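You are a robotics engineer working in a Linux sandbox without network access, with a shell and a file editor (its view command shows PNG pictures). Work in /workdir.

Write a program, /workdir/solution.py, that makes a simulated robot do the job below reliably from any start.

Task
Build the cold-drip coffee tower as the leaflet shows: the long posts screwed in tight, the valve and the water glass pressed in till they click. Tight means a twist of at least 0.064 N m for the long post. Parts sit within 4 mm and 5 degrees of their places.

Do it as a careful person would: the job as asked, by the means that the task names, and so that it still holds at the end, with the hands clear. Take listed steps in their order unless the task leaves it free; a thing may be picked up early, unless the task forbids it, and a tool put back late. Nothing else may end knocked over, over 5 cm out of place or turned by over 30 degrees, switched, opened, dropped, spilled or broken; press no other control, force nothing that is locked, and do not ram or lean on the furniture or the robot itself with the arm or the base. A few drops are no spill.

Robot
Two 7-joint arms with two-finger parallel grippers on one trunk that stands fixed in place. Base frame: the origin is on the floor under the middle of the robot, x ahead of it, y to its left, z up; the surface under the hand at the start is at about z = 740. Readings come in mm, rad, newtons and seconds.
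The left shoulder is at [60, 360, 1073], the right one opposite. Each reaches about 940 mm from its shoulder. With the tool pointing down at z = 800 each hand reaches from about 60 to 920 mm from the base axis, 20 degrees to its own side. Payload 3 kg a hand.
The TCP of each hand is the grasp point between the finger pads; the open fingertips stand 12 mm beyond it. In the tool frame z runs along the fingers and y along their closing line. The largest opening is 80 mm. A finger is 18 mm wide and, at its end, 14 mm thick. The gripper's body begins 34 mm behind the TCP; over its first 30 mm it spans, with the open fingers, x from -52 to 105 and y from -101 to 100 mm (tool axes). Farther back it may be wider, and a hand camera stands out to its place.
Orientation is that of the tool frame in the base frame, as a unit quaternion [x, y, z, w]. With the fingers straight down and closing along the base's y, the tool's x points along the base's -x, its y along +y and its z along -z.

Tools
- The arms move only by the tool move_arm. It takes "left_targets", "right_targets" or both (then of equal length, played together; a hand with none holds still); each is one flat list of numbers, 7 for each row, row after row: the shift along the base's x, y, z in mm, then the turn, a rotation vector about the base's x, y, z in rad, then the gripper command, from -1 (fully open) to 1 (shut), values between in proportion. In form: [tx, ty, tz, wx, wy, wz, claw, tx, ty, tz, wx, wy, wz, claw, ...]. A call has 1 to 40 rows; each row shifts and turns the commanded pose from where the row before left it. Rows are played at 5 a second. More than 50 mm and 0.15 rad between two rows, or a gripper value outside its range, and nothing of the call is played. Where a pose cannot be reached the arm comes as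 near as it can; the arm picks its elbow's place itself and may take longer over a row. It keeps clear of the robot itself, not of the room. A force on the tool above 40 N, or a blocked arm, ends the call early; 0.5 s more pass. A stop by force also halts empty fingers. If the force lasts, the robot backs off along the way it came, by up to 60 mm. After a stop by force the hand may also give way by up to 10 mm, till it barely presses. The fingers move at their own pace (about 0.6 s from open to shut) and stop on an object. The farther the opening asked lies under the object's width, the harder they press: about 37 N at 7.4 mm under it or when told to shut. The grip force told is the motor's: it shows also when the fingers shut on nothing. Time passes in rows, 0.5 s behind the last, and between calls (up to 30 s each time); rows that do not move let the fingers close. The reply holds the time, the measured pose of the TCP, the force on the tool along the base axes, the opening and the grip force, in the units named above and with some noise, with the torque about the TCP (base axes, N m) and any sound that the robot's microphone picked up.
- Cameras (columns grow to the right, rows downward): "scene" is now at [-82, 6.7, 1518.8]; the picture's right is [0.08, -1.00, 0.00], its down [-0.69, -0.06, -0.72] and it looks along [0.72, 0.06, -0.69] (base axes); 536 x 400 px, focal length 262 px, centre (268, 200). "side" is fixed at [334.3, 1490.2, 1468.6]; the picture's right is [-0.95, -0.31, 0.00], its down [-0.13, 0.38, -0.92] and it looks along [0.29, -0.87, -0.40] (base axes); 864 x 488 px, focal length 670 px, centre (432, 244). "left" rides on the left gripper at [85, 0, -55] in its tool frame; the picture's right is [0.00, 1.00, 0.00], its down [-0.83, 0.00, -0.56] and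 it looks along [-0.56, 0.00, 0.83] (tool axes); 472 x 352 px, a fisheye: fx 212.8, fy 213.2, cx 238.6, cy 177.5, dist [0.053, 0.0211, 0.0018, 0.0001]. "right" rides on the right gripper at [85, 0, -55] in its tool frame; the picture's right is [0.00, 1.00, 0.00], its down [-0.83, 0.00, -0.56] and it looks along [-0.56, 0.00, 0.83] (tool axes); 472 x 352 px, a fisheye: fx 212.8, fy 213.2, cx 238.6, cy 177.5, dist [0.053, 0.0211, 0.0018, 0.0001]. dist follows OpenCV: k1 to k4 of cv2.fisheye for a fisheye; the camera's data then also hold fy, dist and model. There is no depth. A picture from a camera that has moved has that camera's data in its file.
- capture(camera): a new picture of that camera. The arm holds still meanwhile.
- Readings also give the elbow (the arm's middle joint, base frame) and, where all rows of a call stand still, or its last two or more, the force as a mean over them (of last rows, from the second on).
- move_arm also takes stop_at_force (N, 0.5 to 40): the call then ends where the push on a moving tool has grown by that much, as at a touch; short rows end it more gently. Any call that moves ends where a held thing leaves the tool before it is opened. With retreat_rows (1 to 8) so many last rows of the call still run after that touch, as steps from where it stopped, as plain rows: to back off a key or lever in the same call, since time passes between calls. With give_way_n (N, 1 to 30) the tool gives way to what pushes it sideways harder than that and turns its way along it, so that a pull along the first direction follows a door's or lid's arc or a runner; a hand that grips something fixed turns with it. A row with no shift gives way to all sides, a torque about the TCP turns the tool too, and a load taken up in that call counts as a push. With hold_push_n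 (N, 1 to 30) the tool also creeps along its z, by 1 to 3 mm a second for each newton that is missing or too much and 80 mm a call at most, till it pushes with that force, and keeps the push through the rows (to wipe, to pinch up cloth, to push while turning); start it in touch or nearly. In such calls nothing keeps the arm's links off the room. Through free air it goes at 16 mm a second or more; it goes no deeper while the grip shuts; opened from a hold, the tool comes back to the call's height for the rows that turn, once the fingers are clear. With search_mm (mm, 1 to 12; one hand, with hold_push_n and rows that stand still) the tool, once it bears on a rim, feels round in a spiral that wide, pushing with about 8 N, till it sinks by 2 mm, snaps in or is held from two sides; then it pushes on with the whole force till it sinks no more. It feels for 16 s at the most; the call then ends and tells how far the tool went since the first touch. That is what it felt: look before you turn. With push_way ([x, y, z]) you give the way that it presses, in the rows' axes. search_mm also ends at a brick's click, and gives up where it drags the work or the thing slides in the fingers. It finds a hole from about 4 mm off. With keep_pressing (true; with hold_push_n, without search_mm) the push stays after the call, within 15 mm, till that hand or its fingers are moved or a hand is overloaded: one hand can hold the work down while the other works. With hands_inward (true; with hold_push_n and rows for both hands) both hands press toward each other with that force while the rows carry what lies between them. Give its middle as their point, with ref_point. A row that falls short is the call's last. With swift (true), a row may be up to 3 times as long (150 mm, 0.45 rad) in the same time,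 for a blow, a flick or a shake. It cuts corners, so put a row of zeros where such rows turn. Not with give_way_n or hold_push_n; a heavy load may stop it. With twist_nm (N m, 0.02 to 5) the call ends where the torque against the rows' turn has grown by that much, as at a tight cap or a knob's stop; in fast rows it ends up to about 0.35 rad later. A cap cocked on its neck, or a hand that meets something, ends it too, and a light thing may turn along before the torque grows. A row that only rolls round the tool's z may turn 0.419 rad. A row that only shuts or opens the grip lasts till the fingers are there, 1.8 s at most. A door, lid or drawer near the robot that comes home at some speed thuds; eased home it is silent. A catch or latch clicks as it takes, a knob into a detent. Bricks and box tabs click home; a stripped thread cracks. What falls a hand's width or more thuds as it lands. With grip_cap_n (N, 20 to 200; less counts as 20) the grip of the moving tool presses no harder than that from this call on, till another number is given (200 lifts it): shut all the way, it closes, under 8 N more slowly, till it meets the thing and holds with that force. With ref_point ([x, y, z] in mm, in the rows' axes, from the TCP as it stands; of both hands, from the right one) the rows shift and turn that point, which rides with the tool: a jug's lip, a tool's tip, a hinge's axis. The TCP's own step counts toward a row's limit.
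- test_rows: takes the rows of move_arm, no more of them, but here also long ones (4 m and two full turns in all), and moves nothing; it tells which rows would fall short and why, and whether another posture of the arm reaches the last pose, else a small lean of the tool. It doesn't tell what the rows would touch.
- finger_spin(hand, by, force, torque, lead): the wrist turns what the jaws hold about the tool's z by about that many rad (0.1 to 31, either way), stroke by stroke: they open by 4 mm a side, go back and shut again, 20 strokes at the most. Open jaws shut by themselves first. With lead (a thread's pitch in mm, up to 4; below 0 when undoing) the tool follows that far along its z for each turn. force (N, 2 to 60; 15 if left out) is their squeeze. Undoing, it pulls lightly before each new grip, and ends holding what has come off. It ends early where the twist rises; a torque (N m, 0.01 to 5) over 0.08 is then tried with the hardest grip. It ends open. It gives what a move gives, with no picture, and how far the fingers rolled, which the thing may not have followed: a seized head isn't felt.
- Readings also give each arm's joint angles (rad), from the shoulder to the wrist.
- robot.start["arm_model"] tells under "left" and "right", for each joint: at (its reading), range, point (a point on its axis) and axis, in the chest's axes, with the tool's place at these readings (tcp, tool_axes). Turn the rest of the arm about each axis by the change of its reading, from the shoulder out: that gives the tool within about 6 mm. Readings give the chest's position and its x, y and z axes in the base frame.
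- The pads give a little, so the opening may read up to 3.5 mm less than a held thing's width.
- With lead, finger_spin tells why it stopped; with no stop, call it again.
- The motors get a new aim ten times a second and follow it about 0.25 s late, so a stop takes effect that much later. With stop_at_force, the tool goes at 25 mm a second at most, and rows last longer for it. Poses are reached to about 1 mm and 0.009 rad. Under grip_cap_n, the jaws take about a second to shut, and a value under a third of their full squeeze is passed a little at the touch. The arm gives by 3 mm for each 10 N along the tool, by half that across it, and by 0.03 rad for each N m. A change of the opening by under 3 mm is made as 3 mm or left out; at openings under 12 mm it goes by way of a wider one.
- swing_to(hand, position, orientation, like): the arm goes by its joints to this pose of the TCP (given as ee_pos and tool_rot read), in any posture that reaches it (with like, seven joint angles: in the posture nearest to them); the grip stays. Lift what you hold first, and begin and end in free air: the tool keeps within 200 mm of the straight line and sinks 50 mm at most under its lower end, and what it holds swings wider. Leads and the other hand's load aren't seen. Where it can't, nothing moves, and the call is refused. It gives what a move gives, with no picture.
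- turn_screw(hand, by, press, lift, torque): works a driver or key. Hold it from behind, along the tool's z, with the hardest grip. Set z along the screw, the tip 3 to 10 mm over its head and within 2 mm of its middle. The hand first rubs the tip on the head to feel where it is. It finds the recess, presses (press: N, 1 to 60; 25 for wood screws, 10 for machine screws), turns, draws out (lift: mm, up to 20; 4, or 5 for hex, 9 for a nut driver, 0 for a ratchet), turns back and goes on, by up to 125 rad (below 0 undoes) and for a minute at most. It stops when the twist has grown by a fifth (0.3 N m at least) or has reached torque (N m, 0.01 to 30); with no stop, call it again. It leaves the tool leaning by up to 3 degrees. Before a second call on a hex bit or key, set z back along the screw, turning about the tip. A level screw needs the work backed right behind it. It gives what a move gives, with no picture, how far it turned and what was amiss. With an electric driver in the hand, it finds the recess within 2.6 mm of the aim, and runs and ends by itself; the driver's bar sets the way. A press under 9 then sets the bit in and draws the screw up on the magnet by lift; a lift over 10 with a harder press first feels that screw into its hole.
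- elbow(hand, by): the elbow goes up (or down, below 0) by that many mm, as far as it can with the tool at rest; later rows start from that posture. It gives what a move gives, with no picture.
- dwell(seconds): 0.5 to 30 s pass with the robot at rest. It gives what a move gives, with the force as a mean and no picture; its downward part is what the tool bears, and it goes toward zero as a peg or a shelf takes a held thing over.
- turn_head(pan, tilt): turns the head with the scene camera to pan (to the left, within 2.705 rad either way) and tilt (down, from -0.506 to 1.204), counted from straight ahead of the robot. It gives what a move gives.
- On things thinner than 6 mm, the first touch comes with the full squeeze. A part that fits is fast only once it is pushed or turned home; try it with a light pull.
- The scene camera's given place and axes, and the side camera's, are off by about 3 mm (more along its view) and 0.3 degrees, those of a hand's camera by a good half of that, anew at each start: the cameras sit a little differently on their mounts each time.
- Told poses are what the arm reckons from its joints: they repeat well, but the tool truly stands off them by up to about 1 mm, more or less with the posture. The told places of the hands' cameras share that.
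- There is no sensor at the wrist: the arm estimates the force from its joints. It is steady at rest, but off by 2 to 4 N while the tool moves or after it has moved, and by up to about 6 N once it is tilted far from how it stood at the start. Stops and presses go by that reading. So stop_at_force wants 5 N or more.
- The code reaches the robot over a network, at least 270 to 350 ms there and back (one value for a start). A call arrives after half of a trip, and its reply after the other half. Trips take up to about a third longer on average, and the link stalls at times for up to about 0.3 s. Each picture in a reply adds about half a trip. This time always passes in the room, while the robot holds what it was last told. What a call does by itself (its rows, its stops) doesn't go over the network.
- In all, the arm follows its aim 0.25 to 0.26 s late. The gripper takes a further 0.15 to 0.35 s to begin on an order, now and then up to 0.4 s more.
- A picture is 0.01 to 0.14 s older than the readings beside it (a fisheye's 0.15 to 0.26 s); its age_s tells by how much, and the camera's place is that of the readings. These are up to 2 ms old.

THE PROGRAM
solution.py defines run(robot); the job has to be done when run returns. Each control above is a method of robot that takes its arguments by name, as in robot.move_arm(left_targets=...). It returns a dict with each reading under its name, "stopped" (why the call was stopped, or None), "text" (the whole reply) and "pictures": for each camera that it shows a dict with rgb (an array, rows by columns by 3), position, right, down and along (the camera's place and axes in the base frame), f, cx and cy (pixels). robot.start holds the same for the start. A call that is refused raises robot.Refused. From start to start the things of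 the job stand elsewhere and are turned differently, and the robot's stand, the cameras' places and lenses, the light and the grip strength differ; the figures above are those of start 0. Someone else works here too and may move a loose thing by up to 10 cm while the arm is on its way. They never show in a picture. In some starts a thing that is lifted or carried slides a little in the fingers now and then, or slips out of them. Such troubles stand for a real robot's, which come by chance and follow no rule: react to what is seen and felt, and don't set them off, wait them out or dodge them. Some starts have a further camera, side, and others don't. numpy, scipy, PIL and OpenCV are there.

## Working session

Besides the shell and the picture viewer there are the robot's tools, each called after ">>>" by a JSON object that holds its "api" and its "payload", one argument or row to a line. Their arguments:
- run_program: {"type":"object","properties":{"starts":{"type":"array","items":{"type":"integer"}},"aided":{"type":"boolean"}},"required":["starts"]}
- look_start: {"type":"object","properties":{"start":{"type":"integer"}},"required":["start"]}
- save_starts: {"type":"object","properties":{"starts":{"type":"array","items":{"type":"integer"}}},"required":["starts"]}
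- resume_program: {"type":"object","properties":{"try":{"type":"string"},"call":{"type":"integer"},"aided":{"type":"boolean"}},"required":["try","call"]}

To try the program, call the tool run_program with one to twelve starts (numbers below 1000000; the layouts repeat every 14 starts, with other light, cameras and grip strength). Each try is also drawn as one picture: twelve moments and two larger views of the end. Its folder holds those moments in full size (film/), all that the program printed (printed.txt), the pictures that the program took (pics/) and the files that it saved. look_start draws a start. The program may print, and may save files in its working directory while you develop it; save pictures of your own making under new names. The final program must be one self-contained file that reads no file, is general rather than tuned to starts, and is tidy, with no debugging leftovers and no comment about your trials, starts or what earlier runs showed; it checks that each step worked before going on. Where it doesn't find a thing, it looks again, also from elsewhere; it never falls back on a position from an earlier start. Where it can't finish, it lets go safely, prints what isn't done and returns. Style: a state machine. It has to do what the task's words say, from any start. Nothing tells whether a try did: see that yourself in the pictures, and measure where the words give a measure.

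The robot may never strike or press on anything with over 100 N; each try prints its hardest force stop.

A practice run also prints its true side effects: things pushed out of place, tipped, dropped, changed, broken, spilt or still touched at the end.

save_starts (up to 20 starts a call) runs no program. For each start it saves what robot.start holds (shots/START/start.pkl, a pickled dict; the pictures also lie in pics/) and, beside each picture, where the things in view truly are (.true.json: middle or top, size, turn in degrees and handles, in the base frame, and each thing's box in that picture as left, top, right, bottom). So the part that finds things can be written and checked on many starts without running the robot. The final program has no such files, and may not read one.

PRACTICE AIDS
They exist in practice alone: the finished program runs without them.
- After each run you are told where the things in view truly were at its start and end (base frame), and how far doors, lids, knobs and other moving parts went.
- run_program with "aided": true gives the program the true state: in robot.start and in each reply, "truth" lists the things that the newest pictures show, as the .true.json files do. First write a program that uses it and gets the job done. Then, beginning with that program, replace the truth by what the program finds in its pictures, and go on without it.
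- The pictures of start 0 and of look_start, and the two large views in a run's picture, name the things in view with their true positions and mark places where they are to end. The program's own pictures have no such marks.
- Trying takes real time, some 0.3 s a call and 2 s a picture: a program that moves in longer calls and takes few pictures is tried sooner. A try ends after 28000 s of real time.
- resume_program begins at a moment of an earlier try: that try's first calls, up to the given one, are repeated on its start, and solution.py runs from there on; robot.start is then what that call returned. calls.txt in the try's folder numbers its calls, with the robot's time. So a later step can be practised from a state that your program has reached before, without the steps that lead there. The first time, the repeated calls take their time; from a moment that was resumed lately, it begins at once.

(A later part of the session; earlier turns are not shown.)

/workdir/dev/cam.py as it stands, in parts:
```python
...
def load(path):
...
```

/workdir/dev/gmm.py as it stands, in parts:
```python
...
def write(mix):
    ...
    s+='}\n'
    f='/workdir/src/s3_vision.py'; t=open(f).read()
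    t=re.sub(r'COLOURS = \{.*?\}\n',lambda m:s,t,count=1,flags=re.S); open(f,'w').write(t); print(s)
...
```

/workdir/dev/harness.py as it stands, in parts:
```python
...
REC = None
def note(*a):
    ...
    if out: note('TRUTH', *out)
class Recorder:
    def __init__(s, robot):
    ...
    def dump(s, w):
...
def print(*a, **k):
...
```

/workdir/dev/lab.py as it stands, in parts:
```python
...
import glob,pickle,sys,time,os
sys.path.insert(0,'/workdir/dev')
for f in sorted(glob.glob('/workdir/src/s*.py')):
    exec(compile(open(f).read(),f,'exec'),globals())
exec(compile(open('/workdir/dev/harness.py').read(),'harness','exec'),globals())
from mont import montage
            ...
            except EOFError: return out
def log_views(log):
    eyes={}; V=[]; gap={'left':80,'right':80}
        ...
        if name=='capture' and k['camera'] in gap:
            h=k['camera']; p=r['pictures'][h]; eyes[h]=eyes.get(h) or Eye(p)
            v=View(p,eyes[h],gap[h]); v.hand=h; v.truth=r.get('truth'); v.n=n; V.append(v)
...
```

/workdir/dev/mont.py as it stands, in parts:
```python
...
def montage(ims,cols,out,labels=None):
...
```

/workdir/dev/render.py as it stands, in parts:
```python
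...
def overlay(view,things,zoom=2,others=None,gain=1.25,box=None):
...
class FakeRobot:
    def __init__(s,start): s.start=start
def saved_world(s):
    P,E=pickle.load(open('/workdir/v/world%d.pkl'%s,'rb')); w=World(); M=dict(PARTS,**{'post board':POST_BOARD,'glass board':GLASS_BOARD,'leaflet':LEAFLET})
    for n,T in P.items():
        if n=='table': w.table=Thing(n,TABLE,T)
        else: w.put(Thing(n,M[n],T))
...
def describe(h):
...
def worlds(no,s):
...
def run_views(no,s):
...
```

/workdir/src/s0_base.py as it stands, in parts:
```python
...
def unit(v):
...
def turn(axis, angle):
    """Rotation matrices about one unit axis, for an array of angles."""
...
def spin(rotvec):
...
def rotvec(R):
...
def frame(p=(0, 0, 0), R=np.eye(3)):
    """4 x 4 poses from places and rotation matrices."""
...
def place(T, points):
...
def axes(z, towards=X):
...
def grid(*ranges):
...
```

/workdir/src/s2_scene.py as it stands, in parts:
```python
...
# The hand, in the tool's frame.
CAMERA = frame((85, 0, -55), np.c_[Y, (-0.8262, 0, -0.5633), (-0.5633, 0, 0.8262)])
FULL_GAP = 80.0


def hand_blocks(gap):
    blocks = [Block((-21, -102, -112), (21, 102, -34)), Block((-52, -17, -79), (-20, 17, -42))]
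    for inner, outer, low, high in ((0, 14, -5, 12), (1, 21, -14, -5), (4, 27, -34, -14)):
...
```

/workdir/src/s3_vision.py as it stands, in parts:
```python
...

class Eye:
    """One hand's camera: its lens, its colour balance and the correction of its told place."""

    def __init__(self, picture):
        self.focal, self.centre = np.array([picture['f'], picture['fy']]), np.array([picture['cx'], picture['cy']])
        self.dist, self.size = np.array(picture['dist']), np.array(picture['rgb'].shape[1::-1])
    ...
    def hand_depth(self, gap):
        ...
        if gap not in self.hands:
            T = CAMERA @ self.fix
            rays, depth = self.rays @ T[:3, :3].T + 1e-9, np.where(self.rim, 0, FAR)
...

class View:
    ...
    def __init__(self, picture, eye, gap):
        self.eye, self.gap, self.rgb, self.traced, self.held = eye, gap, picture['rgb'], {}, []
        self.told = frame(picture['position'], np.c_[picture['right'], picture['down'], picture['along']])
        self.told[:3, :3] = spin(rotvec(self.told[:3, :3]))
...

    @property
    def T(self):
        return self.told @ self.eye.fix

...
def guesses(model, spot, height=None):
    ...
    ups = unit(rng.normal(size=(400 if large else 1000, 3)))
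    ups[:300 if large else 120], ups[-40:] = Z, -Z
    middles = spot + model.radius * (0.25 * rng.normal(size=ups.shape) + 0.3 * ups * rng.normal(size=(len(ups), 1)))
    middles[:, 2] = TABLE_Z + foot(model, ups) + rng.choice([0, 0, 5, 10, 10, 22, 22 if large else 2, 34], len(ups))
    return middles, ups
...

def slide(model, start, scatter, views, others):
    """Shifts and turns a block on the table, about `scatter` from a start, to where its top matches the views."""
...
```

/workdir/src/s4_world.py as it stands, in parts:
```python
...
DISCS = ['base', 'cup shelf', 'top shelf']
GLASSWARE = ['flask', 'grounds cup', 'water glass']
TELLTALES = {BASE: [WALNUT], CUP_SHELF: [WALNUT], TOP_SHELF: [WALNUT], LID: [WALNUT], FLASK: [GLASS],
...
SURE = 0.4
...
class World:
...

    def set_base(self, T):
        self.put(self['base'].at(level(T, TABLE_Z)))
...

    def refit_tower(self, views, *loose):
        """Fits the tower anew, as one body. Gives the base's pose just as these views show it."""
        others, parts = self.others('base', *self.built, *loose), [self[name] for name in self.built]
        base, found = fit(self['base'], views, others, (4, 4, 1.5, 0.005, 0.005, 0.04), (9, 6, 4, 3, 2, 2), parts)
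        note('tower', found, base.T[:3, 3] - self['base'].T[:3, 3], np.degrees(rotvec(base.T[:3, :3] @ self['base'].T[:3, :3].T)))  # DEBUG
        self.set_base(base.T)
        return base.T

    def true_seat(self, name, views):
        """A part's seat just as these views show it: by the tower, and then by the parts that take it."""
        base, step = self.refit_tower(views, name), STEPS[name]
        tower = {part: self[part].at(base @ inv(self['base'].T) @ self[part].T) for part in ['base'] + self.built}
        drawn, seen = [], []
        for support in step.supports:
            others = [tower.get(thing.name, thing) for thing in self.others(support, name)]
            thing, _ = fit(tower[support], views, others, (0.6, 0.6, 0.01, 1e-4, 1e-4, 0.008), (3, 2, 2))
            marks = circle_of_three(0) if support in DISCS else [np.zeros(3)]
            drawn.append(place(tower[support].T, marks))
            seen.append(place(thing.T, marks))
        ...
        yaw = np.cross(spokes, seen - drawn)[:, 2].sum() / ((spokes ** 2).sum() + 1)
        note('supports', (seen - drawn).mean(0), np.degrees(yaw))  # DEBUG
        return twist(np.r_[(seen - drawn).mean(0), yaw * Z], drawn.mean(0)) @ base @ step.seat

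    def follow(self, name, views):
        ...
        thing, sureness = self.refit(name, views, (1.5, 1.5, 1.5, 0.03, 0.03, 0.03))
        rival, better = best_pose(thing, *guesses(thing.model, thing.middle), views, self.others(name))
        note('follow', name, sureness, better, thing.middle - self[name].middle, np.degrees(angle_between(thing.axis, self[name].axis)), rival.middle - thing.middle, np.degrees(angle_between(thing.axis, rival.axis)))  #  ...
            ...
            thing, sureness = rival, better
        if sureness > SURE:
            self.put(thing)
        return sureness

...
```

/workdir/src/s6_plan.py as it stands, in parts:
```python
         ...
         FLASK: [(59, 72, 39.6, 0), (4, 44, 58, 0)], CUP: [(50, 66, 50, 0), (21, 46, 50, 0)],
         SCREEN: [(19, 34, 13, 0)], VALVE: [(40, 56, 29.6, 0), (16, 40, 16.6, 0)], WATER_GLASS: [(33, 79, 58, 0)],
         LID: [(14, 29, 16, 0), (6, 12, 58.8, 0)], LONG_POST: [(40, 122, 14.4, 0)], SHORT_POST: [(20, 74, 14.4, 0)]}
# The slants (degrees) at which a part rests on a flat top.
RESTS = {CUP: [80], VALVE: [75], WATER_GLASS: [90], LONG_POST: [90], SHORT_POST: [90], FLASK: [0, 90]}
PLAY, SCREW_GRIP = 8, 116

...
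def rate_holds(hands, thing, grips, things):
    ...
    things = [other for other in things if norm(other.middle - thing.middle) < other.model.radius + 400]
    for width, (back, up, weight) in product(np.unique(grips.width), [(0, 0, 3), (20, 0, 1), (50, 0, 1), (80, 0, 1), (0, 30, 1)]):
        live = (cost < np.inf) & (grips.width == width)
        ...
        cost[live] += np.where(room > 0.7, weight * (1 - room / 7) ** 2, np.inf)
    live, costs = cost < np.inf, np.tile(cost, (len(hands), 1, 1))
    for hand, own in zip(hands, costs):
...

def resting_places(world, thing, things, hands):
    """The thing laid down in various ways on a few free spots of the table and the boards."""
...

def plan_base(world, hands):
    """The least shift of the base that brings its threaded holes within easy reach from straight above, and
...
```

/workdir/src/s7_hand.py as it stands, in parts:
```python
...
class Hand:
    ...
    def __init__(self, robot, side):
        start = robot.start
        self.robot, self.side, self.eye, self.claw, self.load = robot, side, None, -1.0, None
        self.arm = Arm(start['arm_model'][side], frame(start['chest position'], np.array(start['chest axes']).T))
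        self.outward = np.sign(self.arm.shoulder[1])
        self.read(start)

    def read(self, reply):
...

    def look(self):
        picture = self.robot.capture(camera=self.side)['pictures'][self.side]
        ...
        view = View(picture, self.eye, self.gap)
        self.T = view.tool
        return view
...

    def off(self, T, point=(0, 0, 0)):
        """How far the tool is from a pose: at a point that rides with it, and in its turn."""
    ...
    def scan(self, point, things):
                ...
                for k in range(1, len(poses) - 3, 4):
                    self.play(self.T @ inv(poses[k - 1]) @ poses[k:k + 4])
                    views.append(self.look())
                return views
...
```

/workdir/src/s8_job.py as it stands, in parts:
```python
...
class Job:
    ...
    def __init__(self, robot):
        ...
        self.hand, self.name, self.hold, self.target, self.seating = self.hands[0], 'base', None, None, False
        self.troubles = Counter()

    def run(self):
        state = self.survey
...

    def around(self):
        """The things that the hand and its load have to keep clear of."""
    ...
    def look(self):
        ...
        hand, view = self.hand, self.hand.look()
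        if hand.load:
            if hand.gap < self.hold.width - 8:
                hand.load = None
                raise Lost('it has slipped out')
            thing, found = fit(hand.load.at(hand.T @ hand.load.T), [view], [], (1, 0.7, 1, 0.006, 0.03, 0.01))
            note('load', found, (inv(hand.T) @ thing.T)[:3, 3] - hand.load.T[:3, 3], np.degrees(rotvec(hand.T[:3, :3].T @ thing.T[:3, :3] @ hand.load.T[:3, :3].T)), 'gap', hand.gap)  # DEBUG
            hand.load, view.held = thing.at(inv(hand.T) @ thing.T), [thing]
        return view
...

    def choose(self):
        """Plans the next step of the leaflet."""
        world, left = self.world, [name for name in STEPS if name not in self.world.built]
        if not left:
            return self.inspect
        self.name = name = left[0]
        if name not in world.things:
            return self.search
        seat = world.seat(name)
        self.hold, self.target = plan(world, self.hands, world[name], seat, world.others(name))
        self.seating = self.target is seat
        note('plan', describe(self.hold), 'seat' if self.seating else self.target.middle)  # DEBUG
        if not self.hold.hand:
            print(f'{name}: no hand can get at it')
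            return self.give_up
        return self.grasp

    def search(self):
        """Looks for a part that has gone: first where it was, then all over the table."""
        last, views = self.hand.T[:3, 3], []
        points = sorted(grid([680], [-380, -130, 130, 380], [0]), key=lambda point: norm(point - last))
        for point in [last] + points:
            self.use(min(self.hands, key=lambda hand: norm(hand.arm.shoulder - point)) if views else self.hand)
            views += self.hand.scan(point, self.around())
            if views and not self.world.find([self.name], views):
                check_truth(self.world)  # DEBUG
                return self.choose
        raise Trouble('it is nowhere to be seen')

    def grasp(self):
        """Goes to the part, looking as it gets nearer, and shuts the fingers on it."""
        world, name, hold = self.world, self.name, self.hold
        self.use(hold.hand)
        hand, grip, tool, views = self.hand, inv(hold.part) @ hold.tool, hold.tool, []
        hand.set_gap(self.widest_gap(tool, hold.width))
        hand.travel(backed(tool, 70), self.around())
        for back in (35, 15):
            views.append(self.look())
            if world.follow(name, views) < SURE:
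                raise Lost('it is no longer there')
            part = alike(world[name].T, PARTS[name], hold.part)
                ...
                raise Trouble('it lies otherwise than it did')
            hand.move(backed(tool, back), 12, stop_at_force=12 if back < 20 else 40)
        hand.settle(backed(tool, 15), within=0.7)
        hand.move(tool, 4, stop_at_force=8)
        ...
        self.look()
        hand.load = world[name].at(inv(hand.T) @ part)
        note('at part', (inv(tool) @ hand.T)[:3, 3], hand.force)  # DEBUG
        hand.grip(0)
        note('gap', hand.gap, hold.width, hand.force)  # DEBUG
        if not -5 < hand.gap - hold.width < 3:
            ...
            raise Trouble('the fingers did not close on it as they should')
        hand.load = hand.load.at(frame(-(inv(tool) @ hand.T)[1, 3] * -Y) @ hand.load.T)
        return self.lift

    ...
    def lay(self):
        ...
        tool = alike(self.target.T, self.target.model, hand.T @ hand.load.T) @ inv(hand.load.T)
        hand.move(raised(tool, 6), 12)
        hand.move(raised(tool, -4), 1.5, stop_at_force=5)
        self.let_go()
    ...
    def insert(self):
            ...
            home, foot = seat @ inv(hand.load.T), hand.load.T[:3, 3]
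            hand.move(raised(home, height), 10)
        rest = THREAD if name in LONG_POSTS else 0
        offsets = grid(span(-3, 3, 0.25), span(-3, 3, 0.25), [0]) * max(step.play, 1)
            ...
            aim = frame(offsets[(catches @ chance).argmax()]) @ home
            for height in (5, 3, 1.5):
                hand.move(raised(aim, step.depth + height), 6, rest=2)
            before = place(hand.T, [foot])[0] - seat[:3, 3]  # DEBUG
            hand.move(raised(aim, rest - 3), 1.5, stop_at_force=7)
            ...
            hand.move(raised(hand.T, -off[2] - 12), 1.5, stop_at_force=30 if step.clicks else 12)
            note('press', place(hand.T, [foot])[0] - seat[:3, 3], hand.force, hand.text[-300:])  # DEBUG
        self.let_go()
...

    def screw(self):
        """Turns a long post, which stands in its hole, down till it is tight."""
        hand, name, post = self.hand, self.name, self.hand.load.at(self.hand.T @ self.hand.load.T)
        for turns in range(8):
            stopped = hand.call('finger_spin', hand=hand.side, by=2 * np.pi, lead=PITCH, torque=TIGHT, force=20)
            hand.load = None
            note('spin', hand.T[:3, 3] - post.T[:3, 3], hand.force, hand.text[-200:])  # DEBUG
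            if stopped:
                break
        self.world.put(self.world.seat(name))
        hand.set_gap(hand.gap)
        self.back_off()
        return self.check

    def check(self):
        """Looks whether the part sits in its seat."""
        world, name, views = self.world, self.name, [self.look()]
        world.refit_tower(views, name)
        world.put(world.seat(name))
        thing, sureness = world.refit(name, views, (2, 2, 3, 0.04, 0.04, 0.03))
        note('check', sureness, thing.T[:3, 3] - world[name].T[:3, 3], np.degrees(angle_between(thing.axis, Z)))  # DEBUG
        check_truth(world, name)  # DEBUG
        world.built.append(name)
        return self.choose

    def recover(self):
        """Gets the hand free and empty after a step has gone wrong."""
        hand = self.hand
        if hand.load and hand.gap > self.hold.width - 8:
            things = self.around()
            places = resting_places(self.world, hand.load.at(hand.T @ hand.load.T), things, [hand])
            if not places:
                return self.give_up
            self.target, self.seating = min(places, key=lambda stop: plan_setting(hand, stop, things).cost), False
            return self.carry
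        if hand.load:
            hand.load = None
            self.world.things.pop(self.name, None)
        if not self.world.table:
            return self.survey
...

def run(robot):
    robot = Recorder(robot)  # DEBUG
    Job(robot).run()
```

View /workdir/v/a.png

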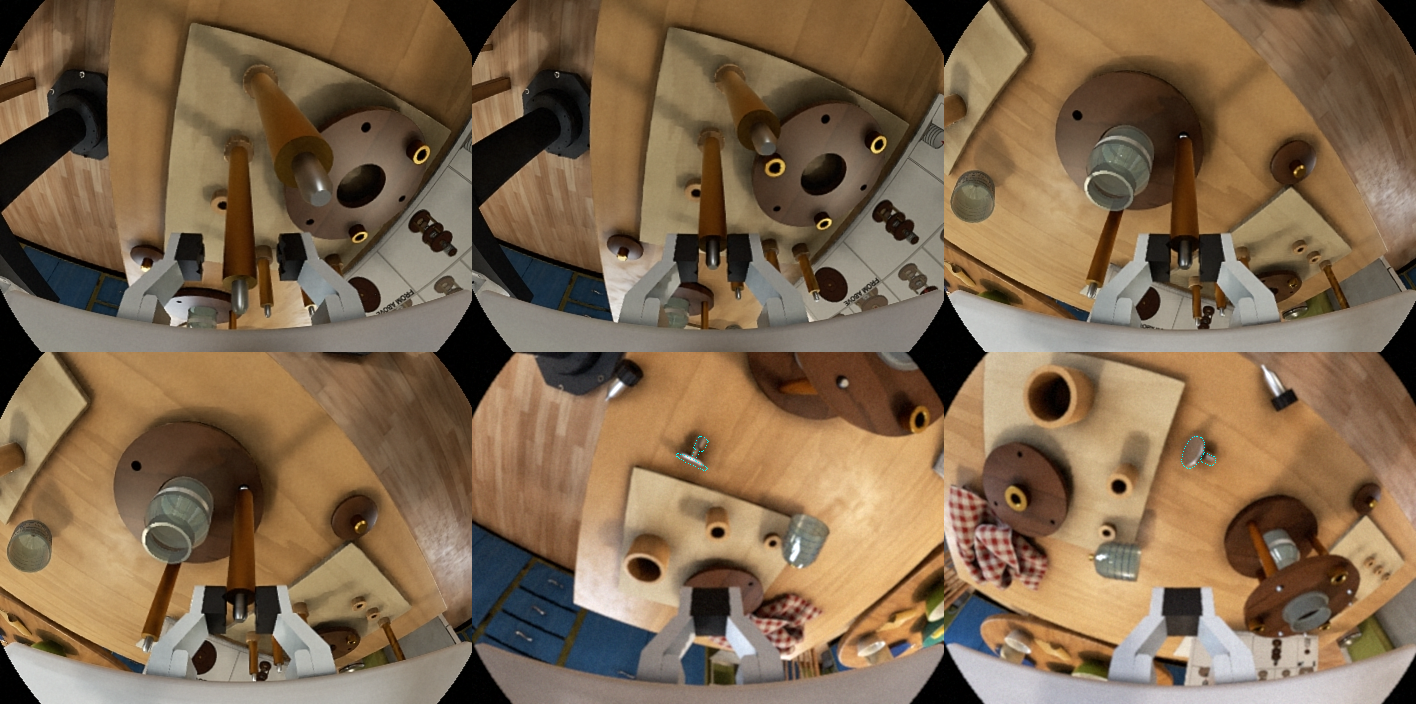

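```bash
cd /workdir
cat > dev/ed.py <<'E'
def sub(p,a,b):
    p='/workdir/src/'+p if '/' not in p else p
    s=open(p).read(); assert s.count(a)==1,(p,s.count(a),a); open(p,'w').write(s.replace(a,b))
def cut(p,a,b,new):
    """replace from the start of a up to (not including) b"""
    p='/workdir/src/'+p if '/' not in p else p
    s=open(p).read(); assert s.count(a)==1,(p,s.count(a),a); i=s.index(a); j=s.index(b,i+1) if b else len(s); open(p,'w').write(s[:i]+new+s[j:])
E
python3 - <<'E'
import sys; sys.path.insert(0,'/workdir/dev')
from ed import *
p='s3_vision.py'
sub(p,'''    """One hand's camera: its lens, its colour balance and the correction of its told place."""

    def __init__(self, picture):
''','''    """One hand's camera: its lens, its colour balance, its told place on the tool and the correction of that."""

    def __init__(self, picture, tool):
        self.mount = inv(tool) @ told_pose(picture)
''')
sub(p,"class Eye:",'''def told_pose(picture):
    return frame(picture['position'], spin(rotvec(np.c_[picture['right'], picture['down'], picture['along']])))


class Eye:''')
sub(p,"T = CAMERA @ self.fix","T = self.mount @ self.fix")
cut(p,"        self.told = frame(picture['position']","\n    @property\n    def T",'''        self.told = told_pose(picture)
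        self.tool = self.told @ inv(eye.mount)
''')
sub(p,"    ups[:300 if large else 120], ups[-40:] = Z, -Z\n","    ups[:300 if large else 120], ups[-40:] = Z, -Z\n    ups[:, 2] = np.abs(ups[:, 2]) if large else ups[:, 2]\n")
sub(p,"def slide(model",'''def fit_held(thing, view):
    """Finds a held thing anew, also where it has slid or swung between the fingers."""
    model, covers, spread = thing.model, [view.cover([])], (1, 0.7, 1, 0.006, 0.03, 0.01)
    steps = grid(span(-12, 12, 2), span(-10, 20, 2), span(-0.6, 0.6, 0.075))
    poses = view.tool @ frame(steps[:, :2] @ [X, Z], turn(Y, steps[:, 2])) @ inv(view.tool) @ thing.T
    gone = norm(steps * [1, 1, 40], axis=1)
    score = rate(model, place(poses, [model.middle])[:, 0], poses[:, :3, 2], [view], covers) - gone / 600
    fitted = [fit(thing, [view], [], spread)]
    for _ in range(4):
        best = score.argmax()
        fitted.append(fit(thing.at(poses[best]), [view], [], np.multiply(spread, [2, 1, 2, 1, 2, 1])))
        score[norm((steps - steps[best]) * [1, 1, 40], axis=1) < 5] = -9
    rated = np.array([quality(*pair, [view], covers) for pair in fitted])
    note('  held', rated, [round(float(norm(t.middle - thing.middle)), 1) for t, _ in fitted]) if rated.max() > rated[0] + 0.015 else None  # DEBUG
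    best = (rated + 0.03 * (np.arange(len(rated)) == 0)).argmax()
    return fitted[best][0], rated[best]


def slide(model''')
sub('s2_scene.py',"CAMERA = frame((85, 0, -55), np.c_[Y, (-0.8262, 0, -0.5633), (-0.5633, 0, 0.8262)])\n","")
p='s4_world.py'
cut(p,"    def refit_tower(","    def true_seat",'''    def refit_tower(self, views, *loose):
        """Fits the tower anew, as one body. Gives the base's pose just as these views show it."""
        others, start, rng, best = self.others('base', *self.built, *loose), self['base'], np.random.default_rng(0), (None, -1)
        for scatter in (0, 0, 1, 1, 1, 2, 2, 2):
            shake = twist(rng.normal(size=6) * [5, 5, 0, 0, 0, 0.08] * scatter, start.middle)
            base, *parts = (self[name].at(shake @ self[name].T) for name in ['base'] + self.built)
            reaches = (9, 6, 4, 3, 2, 2) if best[0] is None else (18, 13, 9, 6, 4, 3, 2, 2)
            best = max(best, fit(base, views, others, (4, 4, 1.5, 0.005, 0.005, 0.04), reaches, parts), key=lambda pair: pair[1])
            if best[1] > 0.48:
                break
        base, found = best
        note('tower', found, scatter, base.T[:3, 3] - start.T[:3, 3], np.degrees(rotvec(base.T[:3, :3] @ start.T[:3, :3].T)))  # DEBUG
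        if found < 0.3:
            return start.T
        self.set_base(base.T)
        return base.T

''')
sub(p,"        note('supports', (seen - drawn).mean(0), np.degrees(yaw))  # DEBUG\n","        note('supports', (seen - drawn).mean(0), np.degrees(yaw)) if norm((seen - drawn).mean(0)) > 0.3 else None  # DEBUG\n")
cut(p,"        rival, better = best_pose(thing, *guesses(thing.model","        if sureness > SURE:\n            self.put(thing)\n        return sureness",'''        note('follow', sureness, thing.middle - self[name].middle, np.degrees(angle_between(thing.axis, self[name].axis)))  # DEBUG
        if sureness < SURE + 0.14:
            rival, better = best_pose(thing, *guesses(thing.model, thing.middle), views, self.others(name))
            note('  rival', better, rival.middle - thing.middle, np.degrees(angle_between(thing.axis, rival.axis)))  # DEBUG
            if better > sureness + 0.06:
                thing, sureness = rival, better
''')
p='s7_hand.py'
sub(p,"self.robot, self.side, self.eye, self.claw, self.load = robot, side, None, -1.0, None","self.robot, self.side, self.claw, self.load = robot, side, -1.0, None")
sub(p,"        self.read(start)\n","        self.call('dwell', seconds=0.5)\n        self.eye = Eye(self.picture(), self.T)\n")
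cut(p,"    def look(self):","        self.T = view.tool",'''    def picture(self):
        return self.robot.capture(camera=self.side)['pictures'][self.side]

    def look(self):
        view = View(self.picture(), self.eye, self.gap)
''')
sub(p,"    def off(self",'''    def roll(self, angle, step=0.4, **options):
        """Turns the tool about its own axis. Gives how far it went, and why it stopped early."""
        angles, start = span(0, angle, step), self.T
        stopped = self.play(start @ frame(R=turn(Z, angles[1:])), **options)
        short = rotvec(self.T[:3, :3].T @ start[:3, :3] @ turn(Z, angle))[2]
        return angle - ((short + 0.3) % (2 * np.pi) - 0.3 if angle > 0 else short), stopped

    def off(self''')
sub(p,'''                    self.play(self.T @ inv(poses[k - 1]) @ poses[k:k + 4])
''','''                    self.roll(q[k + 3, 6] - q[k - 1, 6])
''')
p='s6_plan.py'
cut(p,"# The slants (degrees)","PLAY, SCREW",'''# The slants (degrees) at which a part may be let go on a flat top: the first is how it then comes to rest.
RESTS = {CUP: [80], VALVE: [75], WATER_GLASS: [90], LONG_POST: [90], SHORT_POST: [90], FLASK: [0, 15], SCREEN: [0, 20, 40],
         LID: [0, 20, 40]}
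''')
sub(p,"WATER_GLASS: [(33, 79, 58, 0)],","WATER_GLASS: [(33, 79, 58, 0), (0, 11, 11.2, 0)],")
cut(p,"    for width, (back, up, weight) in product(","    live, costs = cost < np.inf",'''    stages = [(PLAY, 0, 0, 3), (0, 0, 0, 0), (PLAY, 20, 0, 1), (PLAY, 50, 0, 1), (PLAY, 80, 0, 1), (PLAY, 0, 30, 1)]
    for width, (play, back, up, weight) in product(np.unique(grips.width), stages):
        live = (cost < np.inf) & (grips.width == width)
        room = clearance(carried(raised(backed(T[live], back), up), hand_balls(round(width + play, 1))), things, 7)
        cost[live] += np.where(room > 0.7, weight * (1 - room / 7) ** 2, np.inf)
''')
cut(p,"def resting_places(","def plan_base",'''def resting_places(world, thing, things, hands, shun=None):
    """Ways to lay the thing down on free spots of the table and the boards, not near the point `shun`:
    pairs of the thing as it is let go and as it comes to rest."""
    model, slants = thing.model, np.radians(RESTS.get(thing.model, [0]))
    rim = span(0, 2 * np.pi, 0.4)
    air = np.r_[[(0, 0, 90, 45)], [(r * math.cos(a), r * math.sin(a), 75, 10) for r in (40, 80) for a in rim]]
    spots = []
    for floor, edge in ((world.table, 45), (world['post board'], 5), (world['glass board'], 5)):
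        top, margin = floor.model.pieces[0][0], edge + min(model.radius, 45)
        points = place(floor.T, grid(*[span(a + margin, b - margin, 15) for a, b in zip(top.low[:2], top.high[:2])], top.high[2:]))
        reach = np.min([norm((points - hand.arm.shoulder)[:, :2], axis=1) for hand in hands], 0)
        score = clearance(carried(frame(points), air), things, 40) / 10 - np.maximum(reach - 640, 0) / 50
        score -= norm(points - thing.middle, axis=1) / 200
        good = (reach < 800) & (shun is None or norm(points - shun, axis=1) > 170)
        spots.append(np.c_[points, score][good])
    spots = np.concatenate(spots)

    def laid(R):
        return frame(Z * foot(model, R[None, :, 2]) - R @ model.middle, R)

    ways = [(laid(R @ turn(Y, slant)), laid(R @ turn(Y, slants[0]))) for slant in slants
            for R in turn(Z, np.arange(8 if slant else 1) * np.pi / 4)]
    free = np.zeros((len(ways), len(spots)), bool)
    for fits, (_, resting) in zip(free, ways):
        balls = part_balls(model, resting)
        balls = np.unique(np.round(balls / 8) * 8 * [1, 1, 0, 0] + [0, 0, 12.5, 0], axis=0)
        fits[:] = clearance(carried(frame(spots[:, :3]), balls), things, 13) > 12
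    score = np.where(free.any(0), spots[:, 3] + 2 * free.mean(0) + 100, 0)
    chosen = peaks(np.c_[spots[:, :3], np.arange(len(spots))], score, 5, 90) if len(spots) else []
    return [tuple(thing.at(frame(spot[:3]) @ T) for T in way) for spot in chosen
            for way, fits in zip(ways, free[:, int(spot[3])]) if fits]


def plan(world, hands, thing, seat, now, later=None, shun=None):
    """How to pick the thing up and where to put it: in its seat, or down somewhere on the way there. `now` are the
    things round about. If `later` gives those that will be there when its turn comes, it is only moved aside."""
    grips = grips_of(thing.model)
    start, parts = rate_holds(hands, thing, grips, now)
    end = rate_holds(hands, seat, grips, later or now)[0] + grips.cost
    best, target = best_hold(hands, grips, start + end + (np.inf if later else 0), parts), seat
    if best.cost > 7 and start.min() < np.inf and end.min() < np.inf:
        first, second, agains = (start < np.inf).any(0), (end < np.inf).any(0), {}
        for stop, resting in resting_places(world, thing, now + (later or []), hands, shun):
            key = tuple(np.r_[resting.middle, resting.axis].round(2))
            if key not in agains:
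                agains[key] = (rate_holds(hands, resting, grips.only(second), later or now)[0] + end[:, second]).min()
            again = 3 + min(agains[key], 20) + 2 * angle_between(stop.axis, resting.axis)
            if again + start.min() < best.cost:
                down = rate_holds(hands, stop, grips.only(first), now)[0] + grips.cost[first]
                hold = best_hold(hands, grips.only(first), again + start[:, first] + down, parts[:, first])
                if hold.cost < best.cost:
                    best, target = hold, stop
    return best, target


''')
p='s8_job.py'
cut(p,"    def run(self):","    def around",'''    def run(self, state):
        while state:
            try:
                save_state(self, state)  # DEBUG
                state = state()
            except Trouble as trouble:
                print(f'{self.name}: {trouble}')
                self.troubles[self.name] += 1
                if isinstance(trouble, Lost):
                    self.world.things.pop(self.name, None)
                state = self.recover if self.troubles[self.name] < 8 else self.give_up

''')
cut(p,"            thing, found = fit(hand.load.at(","            hand.load, view.held",'''            thing, sureness = fit_held(hand.load.at(hand.T @ hand.load.T), view)
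            note('load', sureness, (inv(hand.T) @ thing.T)[:3, 3] - hand.load.T[:3, 3], np.degrees(angle_between(thing.axis, hand.T[:3, :3] @ hand.load.axis)), 'gap', hand.gap)  # DEBUG
''')
cut(p,"    def choose(self):","    def search(self)",'''    def choose(self):
        """Plans the next step of the leaflet, or a move that makes room for it or for a later one."""
        world, left = self.world, [name for name in STEPS if name not in self.world.built]
        if not left:
            return self.inspect
        self.name = name = left[0]
        if name not in world.things:
            return self.search
        while world.built and self.unforeseen:
            if self.foresee(self.unforeseen[0]):
                return self.grasp
            self.unforeseen.pop(0)
        seat = world.seat(name)
        self.hold, self.target = plan(world, self.hands, world[name], seat, world.others(name))
        self.seating = self.target is seat
        note('plan', name, describe(self.hold), 'seat' if self.seating else self.target.middle)  # DEBUG
        if self.hold.hand or self.make_room(name):
            return self.grasp
        print(f'{name}: no hand can get at it')
        return self.give_up

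    def plan_aside(self, name, without=(), shun=None):
        world = self.world
        return plan(world, self.hands, world[name], world.seat(name), world.others(name, *without), world.later(name), shun)

    def take_on(self, name, hold, target):
        """Makes moving a part aside the next thing to do, if there is a hold for that."""
        if hold.hand and self.moves[name] < 4:
            note('aside', name, describe(hold), target.middle)  # DEBUG
            self.name, self.hold, self.target, self.seating = name, hold, target, False
            self.moves[name] += 1
            return True
        return False

    def foresee(self, name):
        """Plans to move a part now if the tower would be in the way of getting it later."""
        world = self.world
        if name not in world.things:
            return False
        cost = plan(world, self.hands, world[name], world.seat(name), world.later(name))[0].cost
        note('foresee', name, cost)  # DEBUG
        if cost < 10:
            return False
        hold, target = self.plan_aside(name)
        return self.take_on(name, hold, target) if hold.cost < cost - 2 else cost == np.inf and self.make_room(name)

    def make_room(self, name):
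        """Plans to move a loose neighbour that keeps the hands from a part."""
        world, spot = self.world, self.world[name].middle
        loose = [thing for thing in world.others(name, *world.built) if thing.name in LOOSE_PARTS]
        for other in sorted(loose, key=lambda thing: norm(thing.middle - spot))[:3]:
            if self.plan_aside(name, [other.name])[0].hand and self.take_on(other.name, *self.plan_aside(other.name, shun=spot)):
                return True
        return False

''')
sub(p,"        self.troubles = Counter()\n","        self.troubles, self.moves, self.unforeseen = Counter(), Counter(), LOOSE_PARTS[1:]\n")
sub('s4_world.py',"GLASSWARE = [","LOOSE_PARTS = ['flask', 'grounds cup', 'drip screen', 'valve', 'water glass', 'lid']\nGLASSWARE = [")
sub('s4_world.py',"    def set_base(",'''    def later(self, name):
        """The other things as they will be when this part's turn has come."""
        before = list(STEPS)[:list(STEPS).index(name)]
        return self.others(name, *before) + [self.seat(part) for part in before]

    def set_base(''')
sub(p,"            hand.move(backed(tool, back), 12, stop_at_force=12 if back < 20 else 40)\n","            hand.feel(backed(tool, back))\n")
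sub(p,'''        hand.move(raised(tool, 6), 12)
''','''        hand.feel(raised(tool, 6))
''')
sub(p,'''        hand.move(raised(hold.tool''' if False else "        hand.load = hand.load.at(frame(-(inv(tool) @ hand.T)[1, 3] * -Y) @ hand.load.T)\n","        hand.load = hand.load.at(frame(miss * Y) @ hand.load.T)\n")
sub(p,"        hand.load = world[name].at(inv(hand.T) @ part)\n        note('at part', (inv(tool) @ hand.T)[:3, 3], hand.force)  # DEBUG\n","        hand.load, miss = world[name].at(inv(hand.T) @ part), (inv(tool) @ hand.T)[1, 3]\n        at = (inv(tool) @ hand.T)[:3, 3]  # DEBUG\n")
sub(p,"note('gap', hand.gap, hold.width, hand.force)","note('gap', hand.gap - hold.width, at, hand.force)")
sub('s7_hand.py',"    def roll(self",'''    def feel(self, T, step=5):
        """Goes slowly to a pose where nothing should be in the way."""
        if self.move(T, step, stop_at_force=10) and self.off(T)[0] > 2.5:
            raise Trouble(f'the {self.side} hand met something')

    def roll(self''')
sub(p,"            hand.move(raised(home, height), 10)\n","            hand.feel(raised(home, height))\n")
sub(p,'''            for height in (5, 3, 1.5):
                hand.move(raised(aim, step.depth + height), 6, rest=2)
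''','''            for height in (5, 3.5, 2):
                hand.move(raised(aim, step.depth + height), 5, rest=2, stop_at_force=10)
''')
sub(p,"note('press', place(hand.T, [foot])[0] - seat[:3, 3], hand.force, hand.text[-300:])","note('press', place(hand.T, [foot])[0] - seat[:3, 3], hand.force)")
cut(p,"    def screw(self):","    def check(self)",'''    def screw(self):
        """Turns a long post, which stands in its hole, down stroke by stroke till it is tight."""
        world, name, hand = self.world, self.name, self.hand
        post = world.seat(name).at(raised(level(hand.T @ hand.load.T, world.seat(name).T[2, 3]), THREAD))
        if angle_between(hand.T[:3, 2], -Z) > 0.05 or norm((hand.T - post.T)[:2, 3]) > 4:
            self.let_go()
            hold = plan_screwing(self.hands, post, world.others(name))
            if not hold.hand:
                raise Trouble('no hand can get above it')
            self.use(hold.hand)
            hand = hold.hand
            hand.set_gap(34)
            hand.travel(raised(hold.tool, 45), self.around())
            hand.feel(hold.tool)
        hand.load, turned, whole = None, 0, 2 * np.pi * THREAD / PITCH
        world.put(post)
        while turned < whole + 4:
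            hand.grip(28)
            hand.roll(hand.arm.low[6] + 0.7 - hand.q[6])
            hand.settle(frame(post.T[:3, 3] + (SCREW_GRIP - THREAD) * Z, axes(-Z, hand.T[:3, 0])), within=0.6)
            hand.grip(0)
            if abs(hand.gap - 14) > 3:
                raise Lost('it is not between the fingers')
            stroke, quick = hand.arm.high[6] - 0.6 - hand.q[6], whole - 2.2 - turned
            angle, stopped = hand.roll(*((min(stroke, quick), 0.3) if quick > 0.5 else (stroke, 0.05)), twist_nm=TIGHT)
            turned += angle
            note('stroke', angle, turned, hand.T[:3, 3] - post.T[:3, 3], hand.q[6], REC.last[hand.side + '_moment'])  # DEBUG
            if stopped and quick <= 0.5:
                break
        hand.grip(28)
        world.set_base(frame((hand.T - world.seat(name).T)[:3, 3]) @ world['base'].T)
        world.put(world.seat(name))
        self.back_off()
        return self.check

''')
sub(p,'''        world.refit_tower(views, name)
        world.put(world.seat(name))
''','''        world.put(world.seat(name))
        world.refit_tower(views)
        world.put(world.seat(name))
''')
cut(p,"        if hand.load and hand.gap > self.hold.width - 8:","        if hand.load:\n            hand.load = None\n            self.world.things",'''        if hand.load and hand.gap > self.hold.width - 8:
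            things = self.around()
            hand.move(raised(hand.T, rise(hand.load.at(hand.T @ hand.load.T), things)), 10)
            self.look()
            if not self.seating or self.troubles[self.name] % 2 == 0:
                stops = [stop for stop, _ in resting_places(self.world, hand.load.at(hand.T @ hand.load.T), things, [hand])]
                costs = [plan_setting(hand, stop, things).cost for stop in stops]
                if min(costs, default=np.inf) < np.inf:
                    self.target, self.seating = stops[np.argmin(costs)], False
            return self.carry
''')
cut(p,"def run(robot):",None,'''def run(robot):
    robot = Recorder(robot)  # DEBUG
    if resume(robot): return  # DEBUG
    job = Job(robot)
    job.run(job.survey)
''')
p='/workdir/dev/harness.py'
sub(p,"class Recorder:",'''def _named():
    return {k: v for k, v in globals().items() if isinstance(v, Model) or (isinstance(v, type) and v.__module__ == Model.__module__)}
class _P(_pk.Pickler):
    def persistent_id(s, o):
        if isinstance(o, Recorder): return 'REC'
        if isinstance(o, (Model, type)): return s.names.get(id(o))
class _U(_pk.Unpickler):
    def persistent_load(s, k): return REC if k == 'REC' else globals()[k]
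def save_state(job, state):
    note('==', state.__name__, job.name)
    keep = [(h.eye, h.eye.hands, h.eye.rays, h.eye.rim) for h in job.hands]
    for e, *_ in keep: e.hands, e.rays, e.rim = {}, None, None
    with open('states.pkl', 'ab') as f:
        p = _P(f); p.names = {id(v): k for k, v in _named().items()}; p.dump((REC.n, state.__name__, job))
    for e, a, b, c in keep: e.hands, e.rays, e.rim = a, b, c
def load_states(folder):
    out = []
    with open(folder + '/states.pkl', 'rb') as f:
        while True:
            try: out.append(_U(f).load())
            except EOFError: return out
def revive(job):
    for h in job.hands:
        e = h.eye
        xy = (grid(np.arange(e.shape[0]), np.arange(e.shape[1]))[:, ::-1] * 2 + 0.5 - e.centre) / e.focal
        angles = np.linspace(0, 1.6, 200); angle = np.interp(norm(xy, axis=1), e.bend(angles), angles)
        e.rays = np.c_[unit(xy) * np.sin(angle)[:, None], np.cos(angle)]; e.rim = angle > 1.06
    return job
RESUME = None
def resume(robot):
    if RESUME is None: return False
    folder, call = RESUME[:2]
    n, name, job = [s for s in load_states(folder) if s[0] == call][RESUME[2] if len(RESUME) > 2 else 0]
    REC.n = call; revive(job)
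    if 'experiment' in globals(): experiment(job)
    else: job.run(getattr(job, name))
    return True
class Recorder:''')
p='/workdir/dev/lab.py'
sub(p,"eyes[h]=eyes.get(h) or Eye(p)","eyes[h]=eyes.get(h) or Eye(p,start_tool(log,h,p))")
sub(p,"def log_views(log):",'''CAMERA = frame((85, 0, -55), np.c_[Y, (-0.8262, 0, -0.5633), (-0.5633, 0, 0.8262)])
def start_tool(log,h,p):
    r=log[0][2]
    if h in r.get('pictures',{}): return told_pose(p)@inv(told_pose(r['pictures'][h]))@frame(r[h+'_ee_pos'],Rotation.from_quat(r[h+'_tool_rot']).as_matrix())
    return told_pose(p)@inv(CAMERA)
def log_views(log):''')
p='/workdir/dev/render.py'
sub(p,"    def __init__(s,start): s.start=start\n","    def __init__(s,start): s.start=start\n    Refused=KeyError\n    def dwell(s,**k): return dict(s.start,stopped=None,text='')\n    def capture(s,**k): return s.start\n")
E
cat > rs.sh <<'E'
#!/bin/bash
# rs.sh folder call [index] [experiment.py]
cd /workdir; echo "RESUME = ('/workdir/runs/$1', $2, ${3:-0})" > v/resume.py; ./mk.sh v/resume.py $4
E
cat > nt.sh <<'E'
#!/bin/bash
# notes of a run, condensed
grep -v 'changed by as much' /workdir/runs/$1/notes.txt | sed 's/^ *//; s/  */ /g; s/move_arm: stopped in //; s/; the commanded.*//; s/ (the readings.*//' | cut -c1-${2:-170}
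E
chmod +x rs.sh nt.sh; ./mk.sh; cat > dev/t10.py <<'E'
from render import *
log,V,hands=run_views(15,9); w=worlds(15,9)[-1]; n='drip screen'; t0=time.time()
h,t=plan(w,hands,w[n],w.seat(n),w.others(n)); print(describe(h),t.middle,t.axis,time.time()-t0)
log,V,hands=run_views(15,5); w=worlds(15,5)[0]
v=V[96] if 96 in V else None
ns=[n for n in V if 93<n<104]; t=w['long post 2']; t=t.at(alike(t.T,t.model,V[ns[0]].tool@frame(R=DOWN))); G=inv(V[ns[0]].tool)@t.T
for n in ns[1:]:
    t0=time.time(); x,q=fit_held(t.at(V[n].tool@G),V[n]); G2=inv(V[n].tool)@x.T; print(q,(G2-G)[:3,3],time.time()-t0); G=G2
E
cd dev; python3 t10.py; python3 - <<'E'
from render import *
w,h=saved_world(0); a=h[0].arm; print(a.axis[6]@a.tool[:3,2])
E
```

```text
1910 solution.py
NONE [742.96 105.44 900.8 ] [0. 0. 1.] 4.405818700790405
 held [0.48 0.65 0.63 0.65 0.53] [2.0, 19.7, 20.4, 16.4, 23.1]
0.6506313419301495 [-2.94  1.73 15.75] 1.3473224639892578
 held [0.6 0.64 0.63 0.55 0.49] [0.5, 5.1, 6.3, 9.4, 16.8]
0.6397518728647984 [-11.53  -0.14  -3.23] 0.2451777458190918
0.5615362677466427 [-0.28  1.35  0.21] 0.20564818382263184
-0.9999999999997762
```

```bash
cd /workdir/dev; cat > t10.py <<'E'
from render import *
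log,V,hands=run_views(15,5); w=worlds(15,5)[0]
S=[v for n,v in V.items() if n<35 and v.hand=='left']; fl=DISCS+['post board','glass board']
calibrate(S,[w[n] for n in fl],w.others())
ns=[n for n in V if 93<n<104]; t=w['long post 2']; t=t.at(alike(t.T,t.model,V[ns[0]].tool@frame(R=DOWN))); G=inv(V[ns[0]].tool)@t.T
print(G); ims=[]
for n in ns:
  v=V[n]
  for dz in (0,10):
    x=t.at(v.tool@frame(dz*Z)@G); x,f=fit(x,[v],[],(1, 0.7, 1, 0.006, 0.03, 0.01)); cov=[v.cover([])]
    print(n,dz,'found %.2f rate %.2f'%(f,rate(x.model,x.middle[None],x.axis[None],[v],cov)[0]),((inv(v.tool)@x.T)-G)[:3,3],(inv(v.tool)@x.T)[:3,2])
    ims.append(overlay(v,[x],4,[])[4*115:4*325,4*215:4*262])
montage(ims,8,'/workdir/v/a.png')
E
python3 t10.py
```

```text
[[ -1.     0.    -0.    -0.09]
 [ -0.     1.     0.    -0.99]
 [  0.     0.    -1.   111.93]
 [  0.     0.     0.     1.  ]]
95 0 found 0.73 rate 0.61 [ 0.74  0.47 -0.99] [-0.01  0.   -1.  ]
95 10 found 0.60 rate 0.50 [-2.28  0.45  9.69] [ 0.03  0.   -1.  ]
99 0 found 0.56 rate 0.47 [ 0.31  1.04 -0.1 ] [-0.  0. -1.]
99 10 found 0.58 rate 0.46 [-0.16  0.99  9.87] [ 0.  0. -1.]
101 0 found 0.55 rate 0.46 [ 0.31  1.39 -0.18] [-0.01 -0.   -1.  ]
101 10 found 0.54 rate 0.38 [ 0.44  1.25 10.11] [-0. -0. -1.]
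103 0 found 0.49 rate 0.44 [0.95 2.76 0.14] [-0.01 -0.01 -1.  ]
103 10 found 0.45 rate 0.38 [ 0.07  2.69 10.11] [-0. -0. -1.]
```

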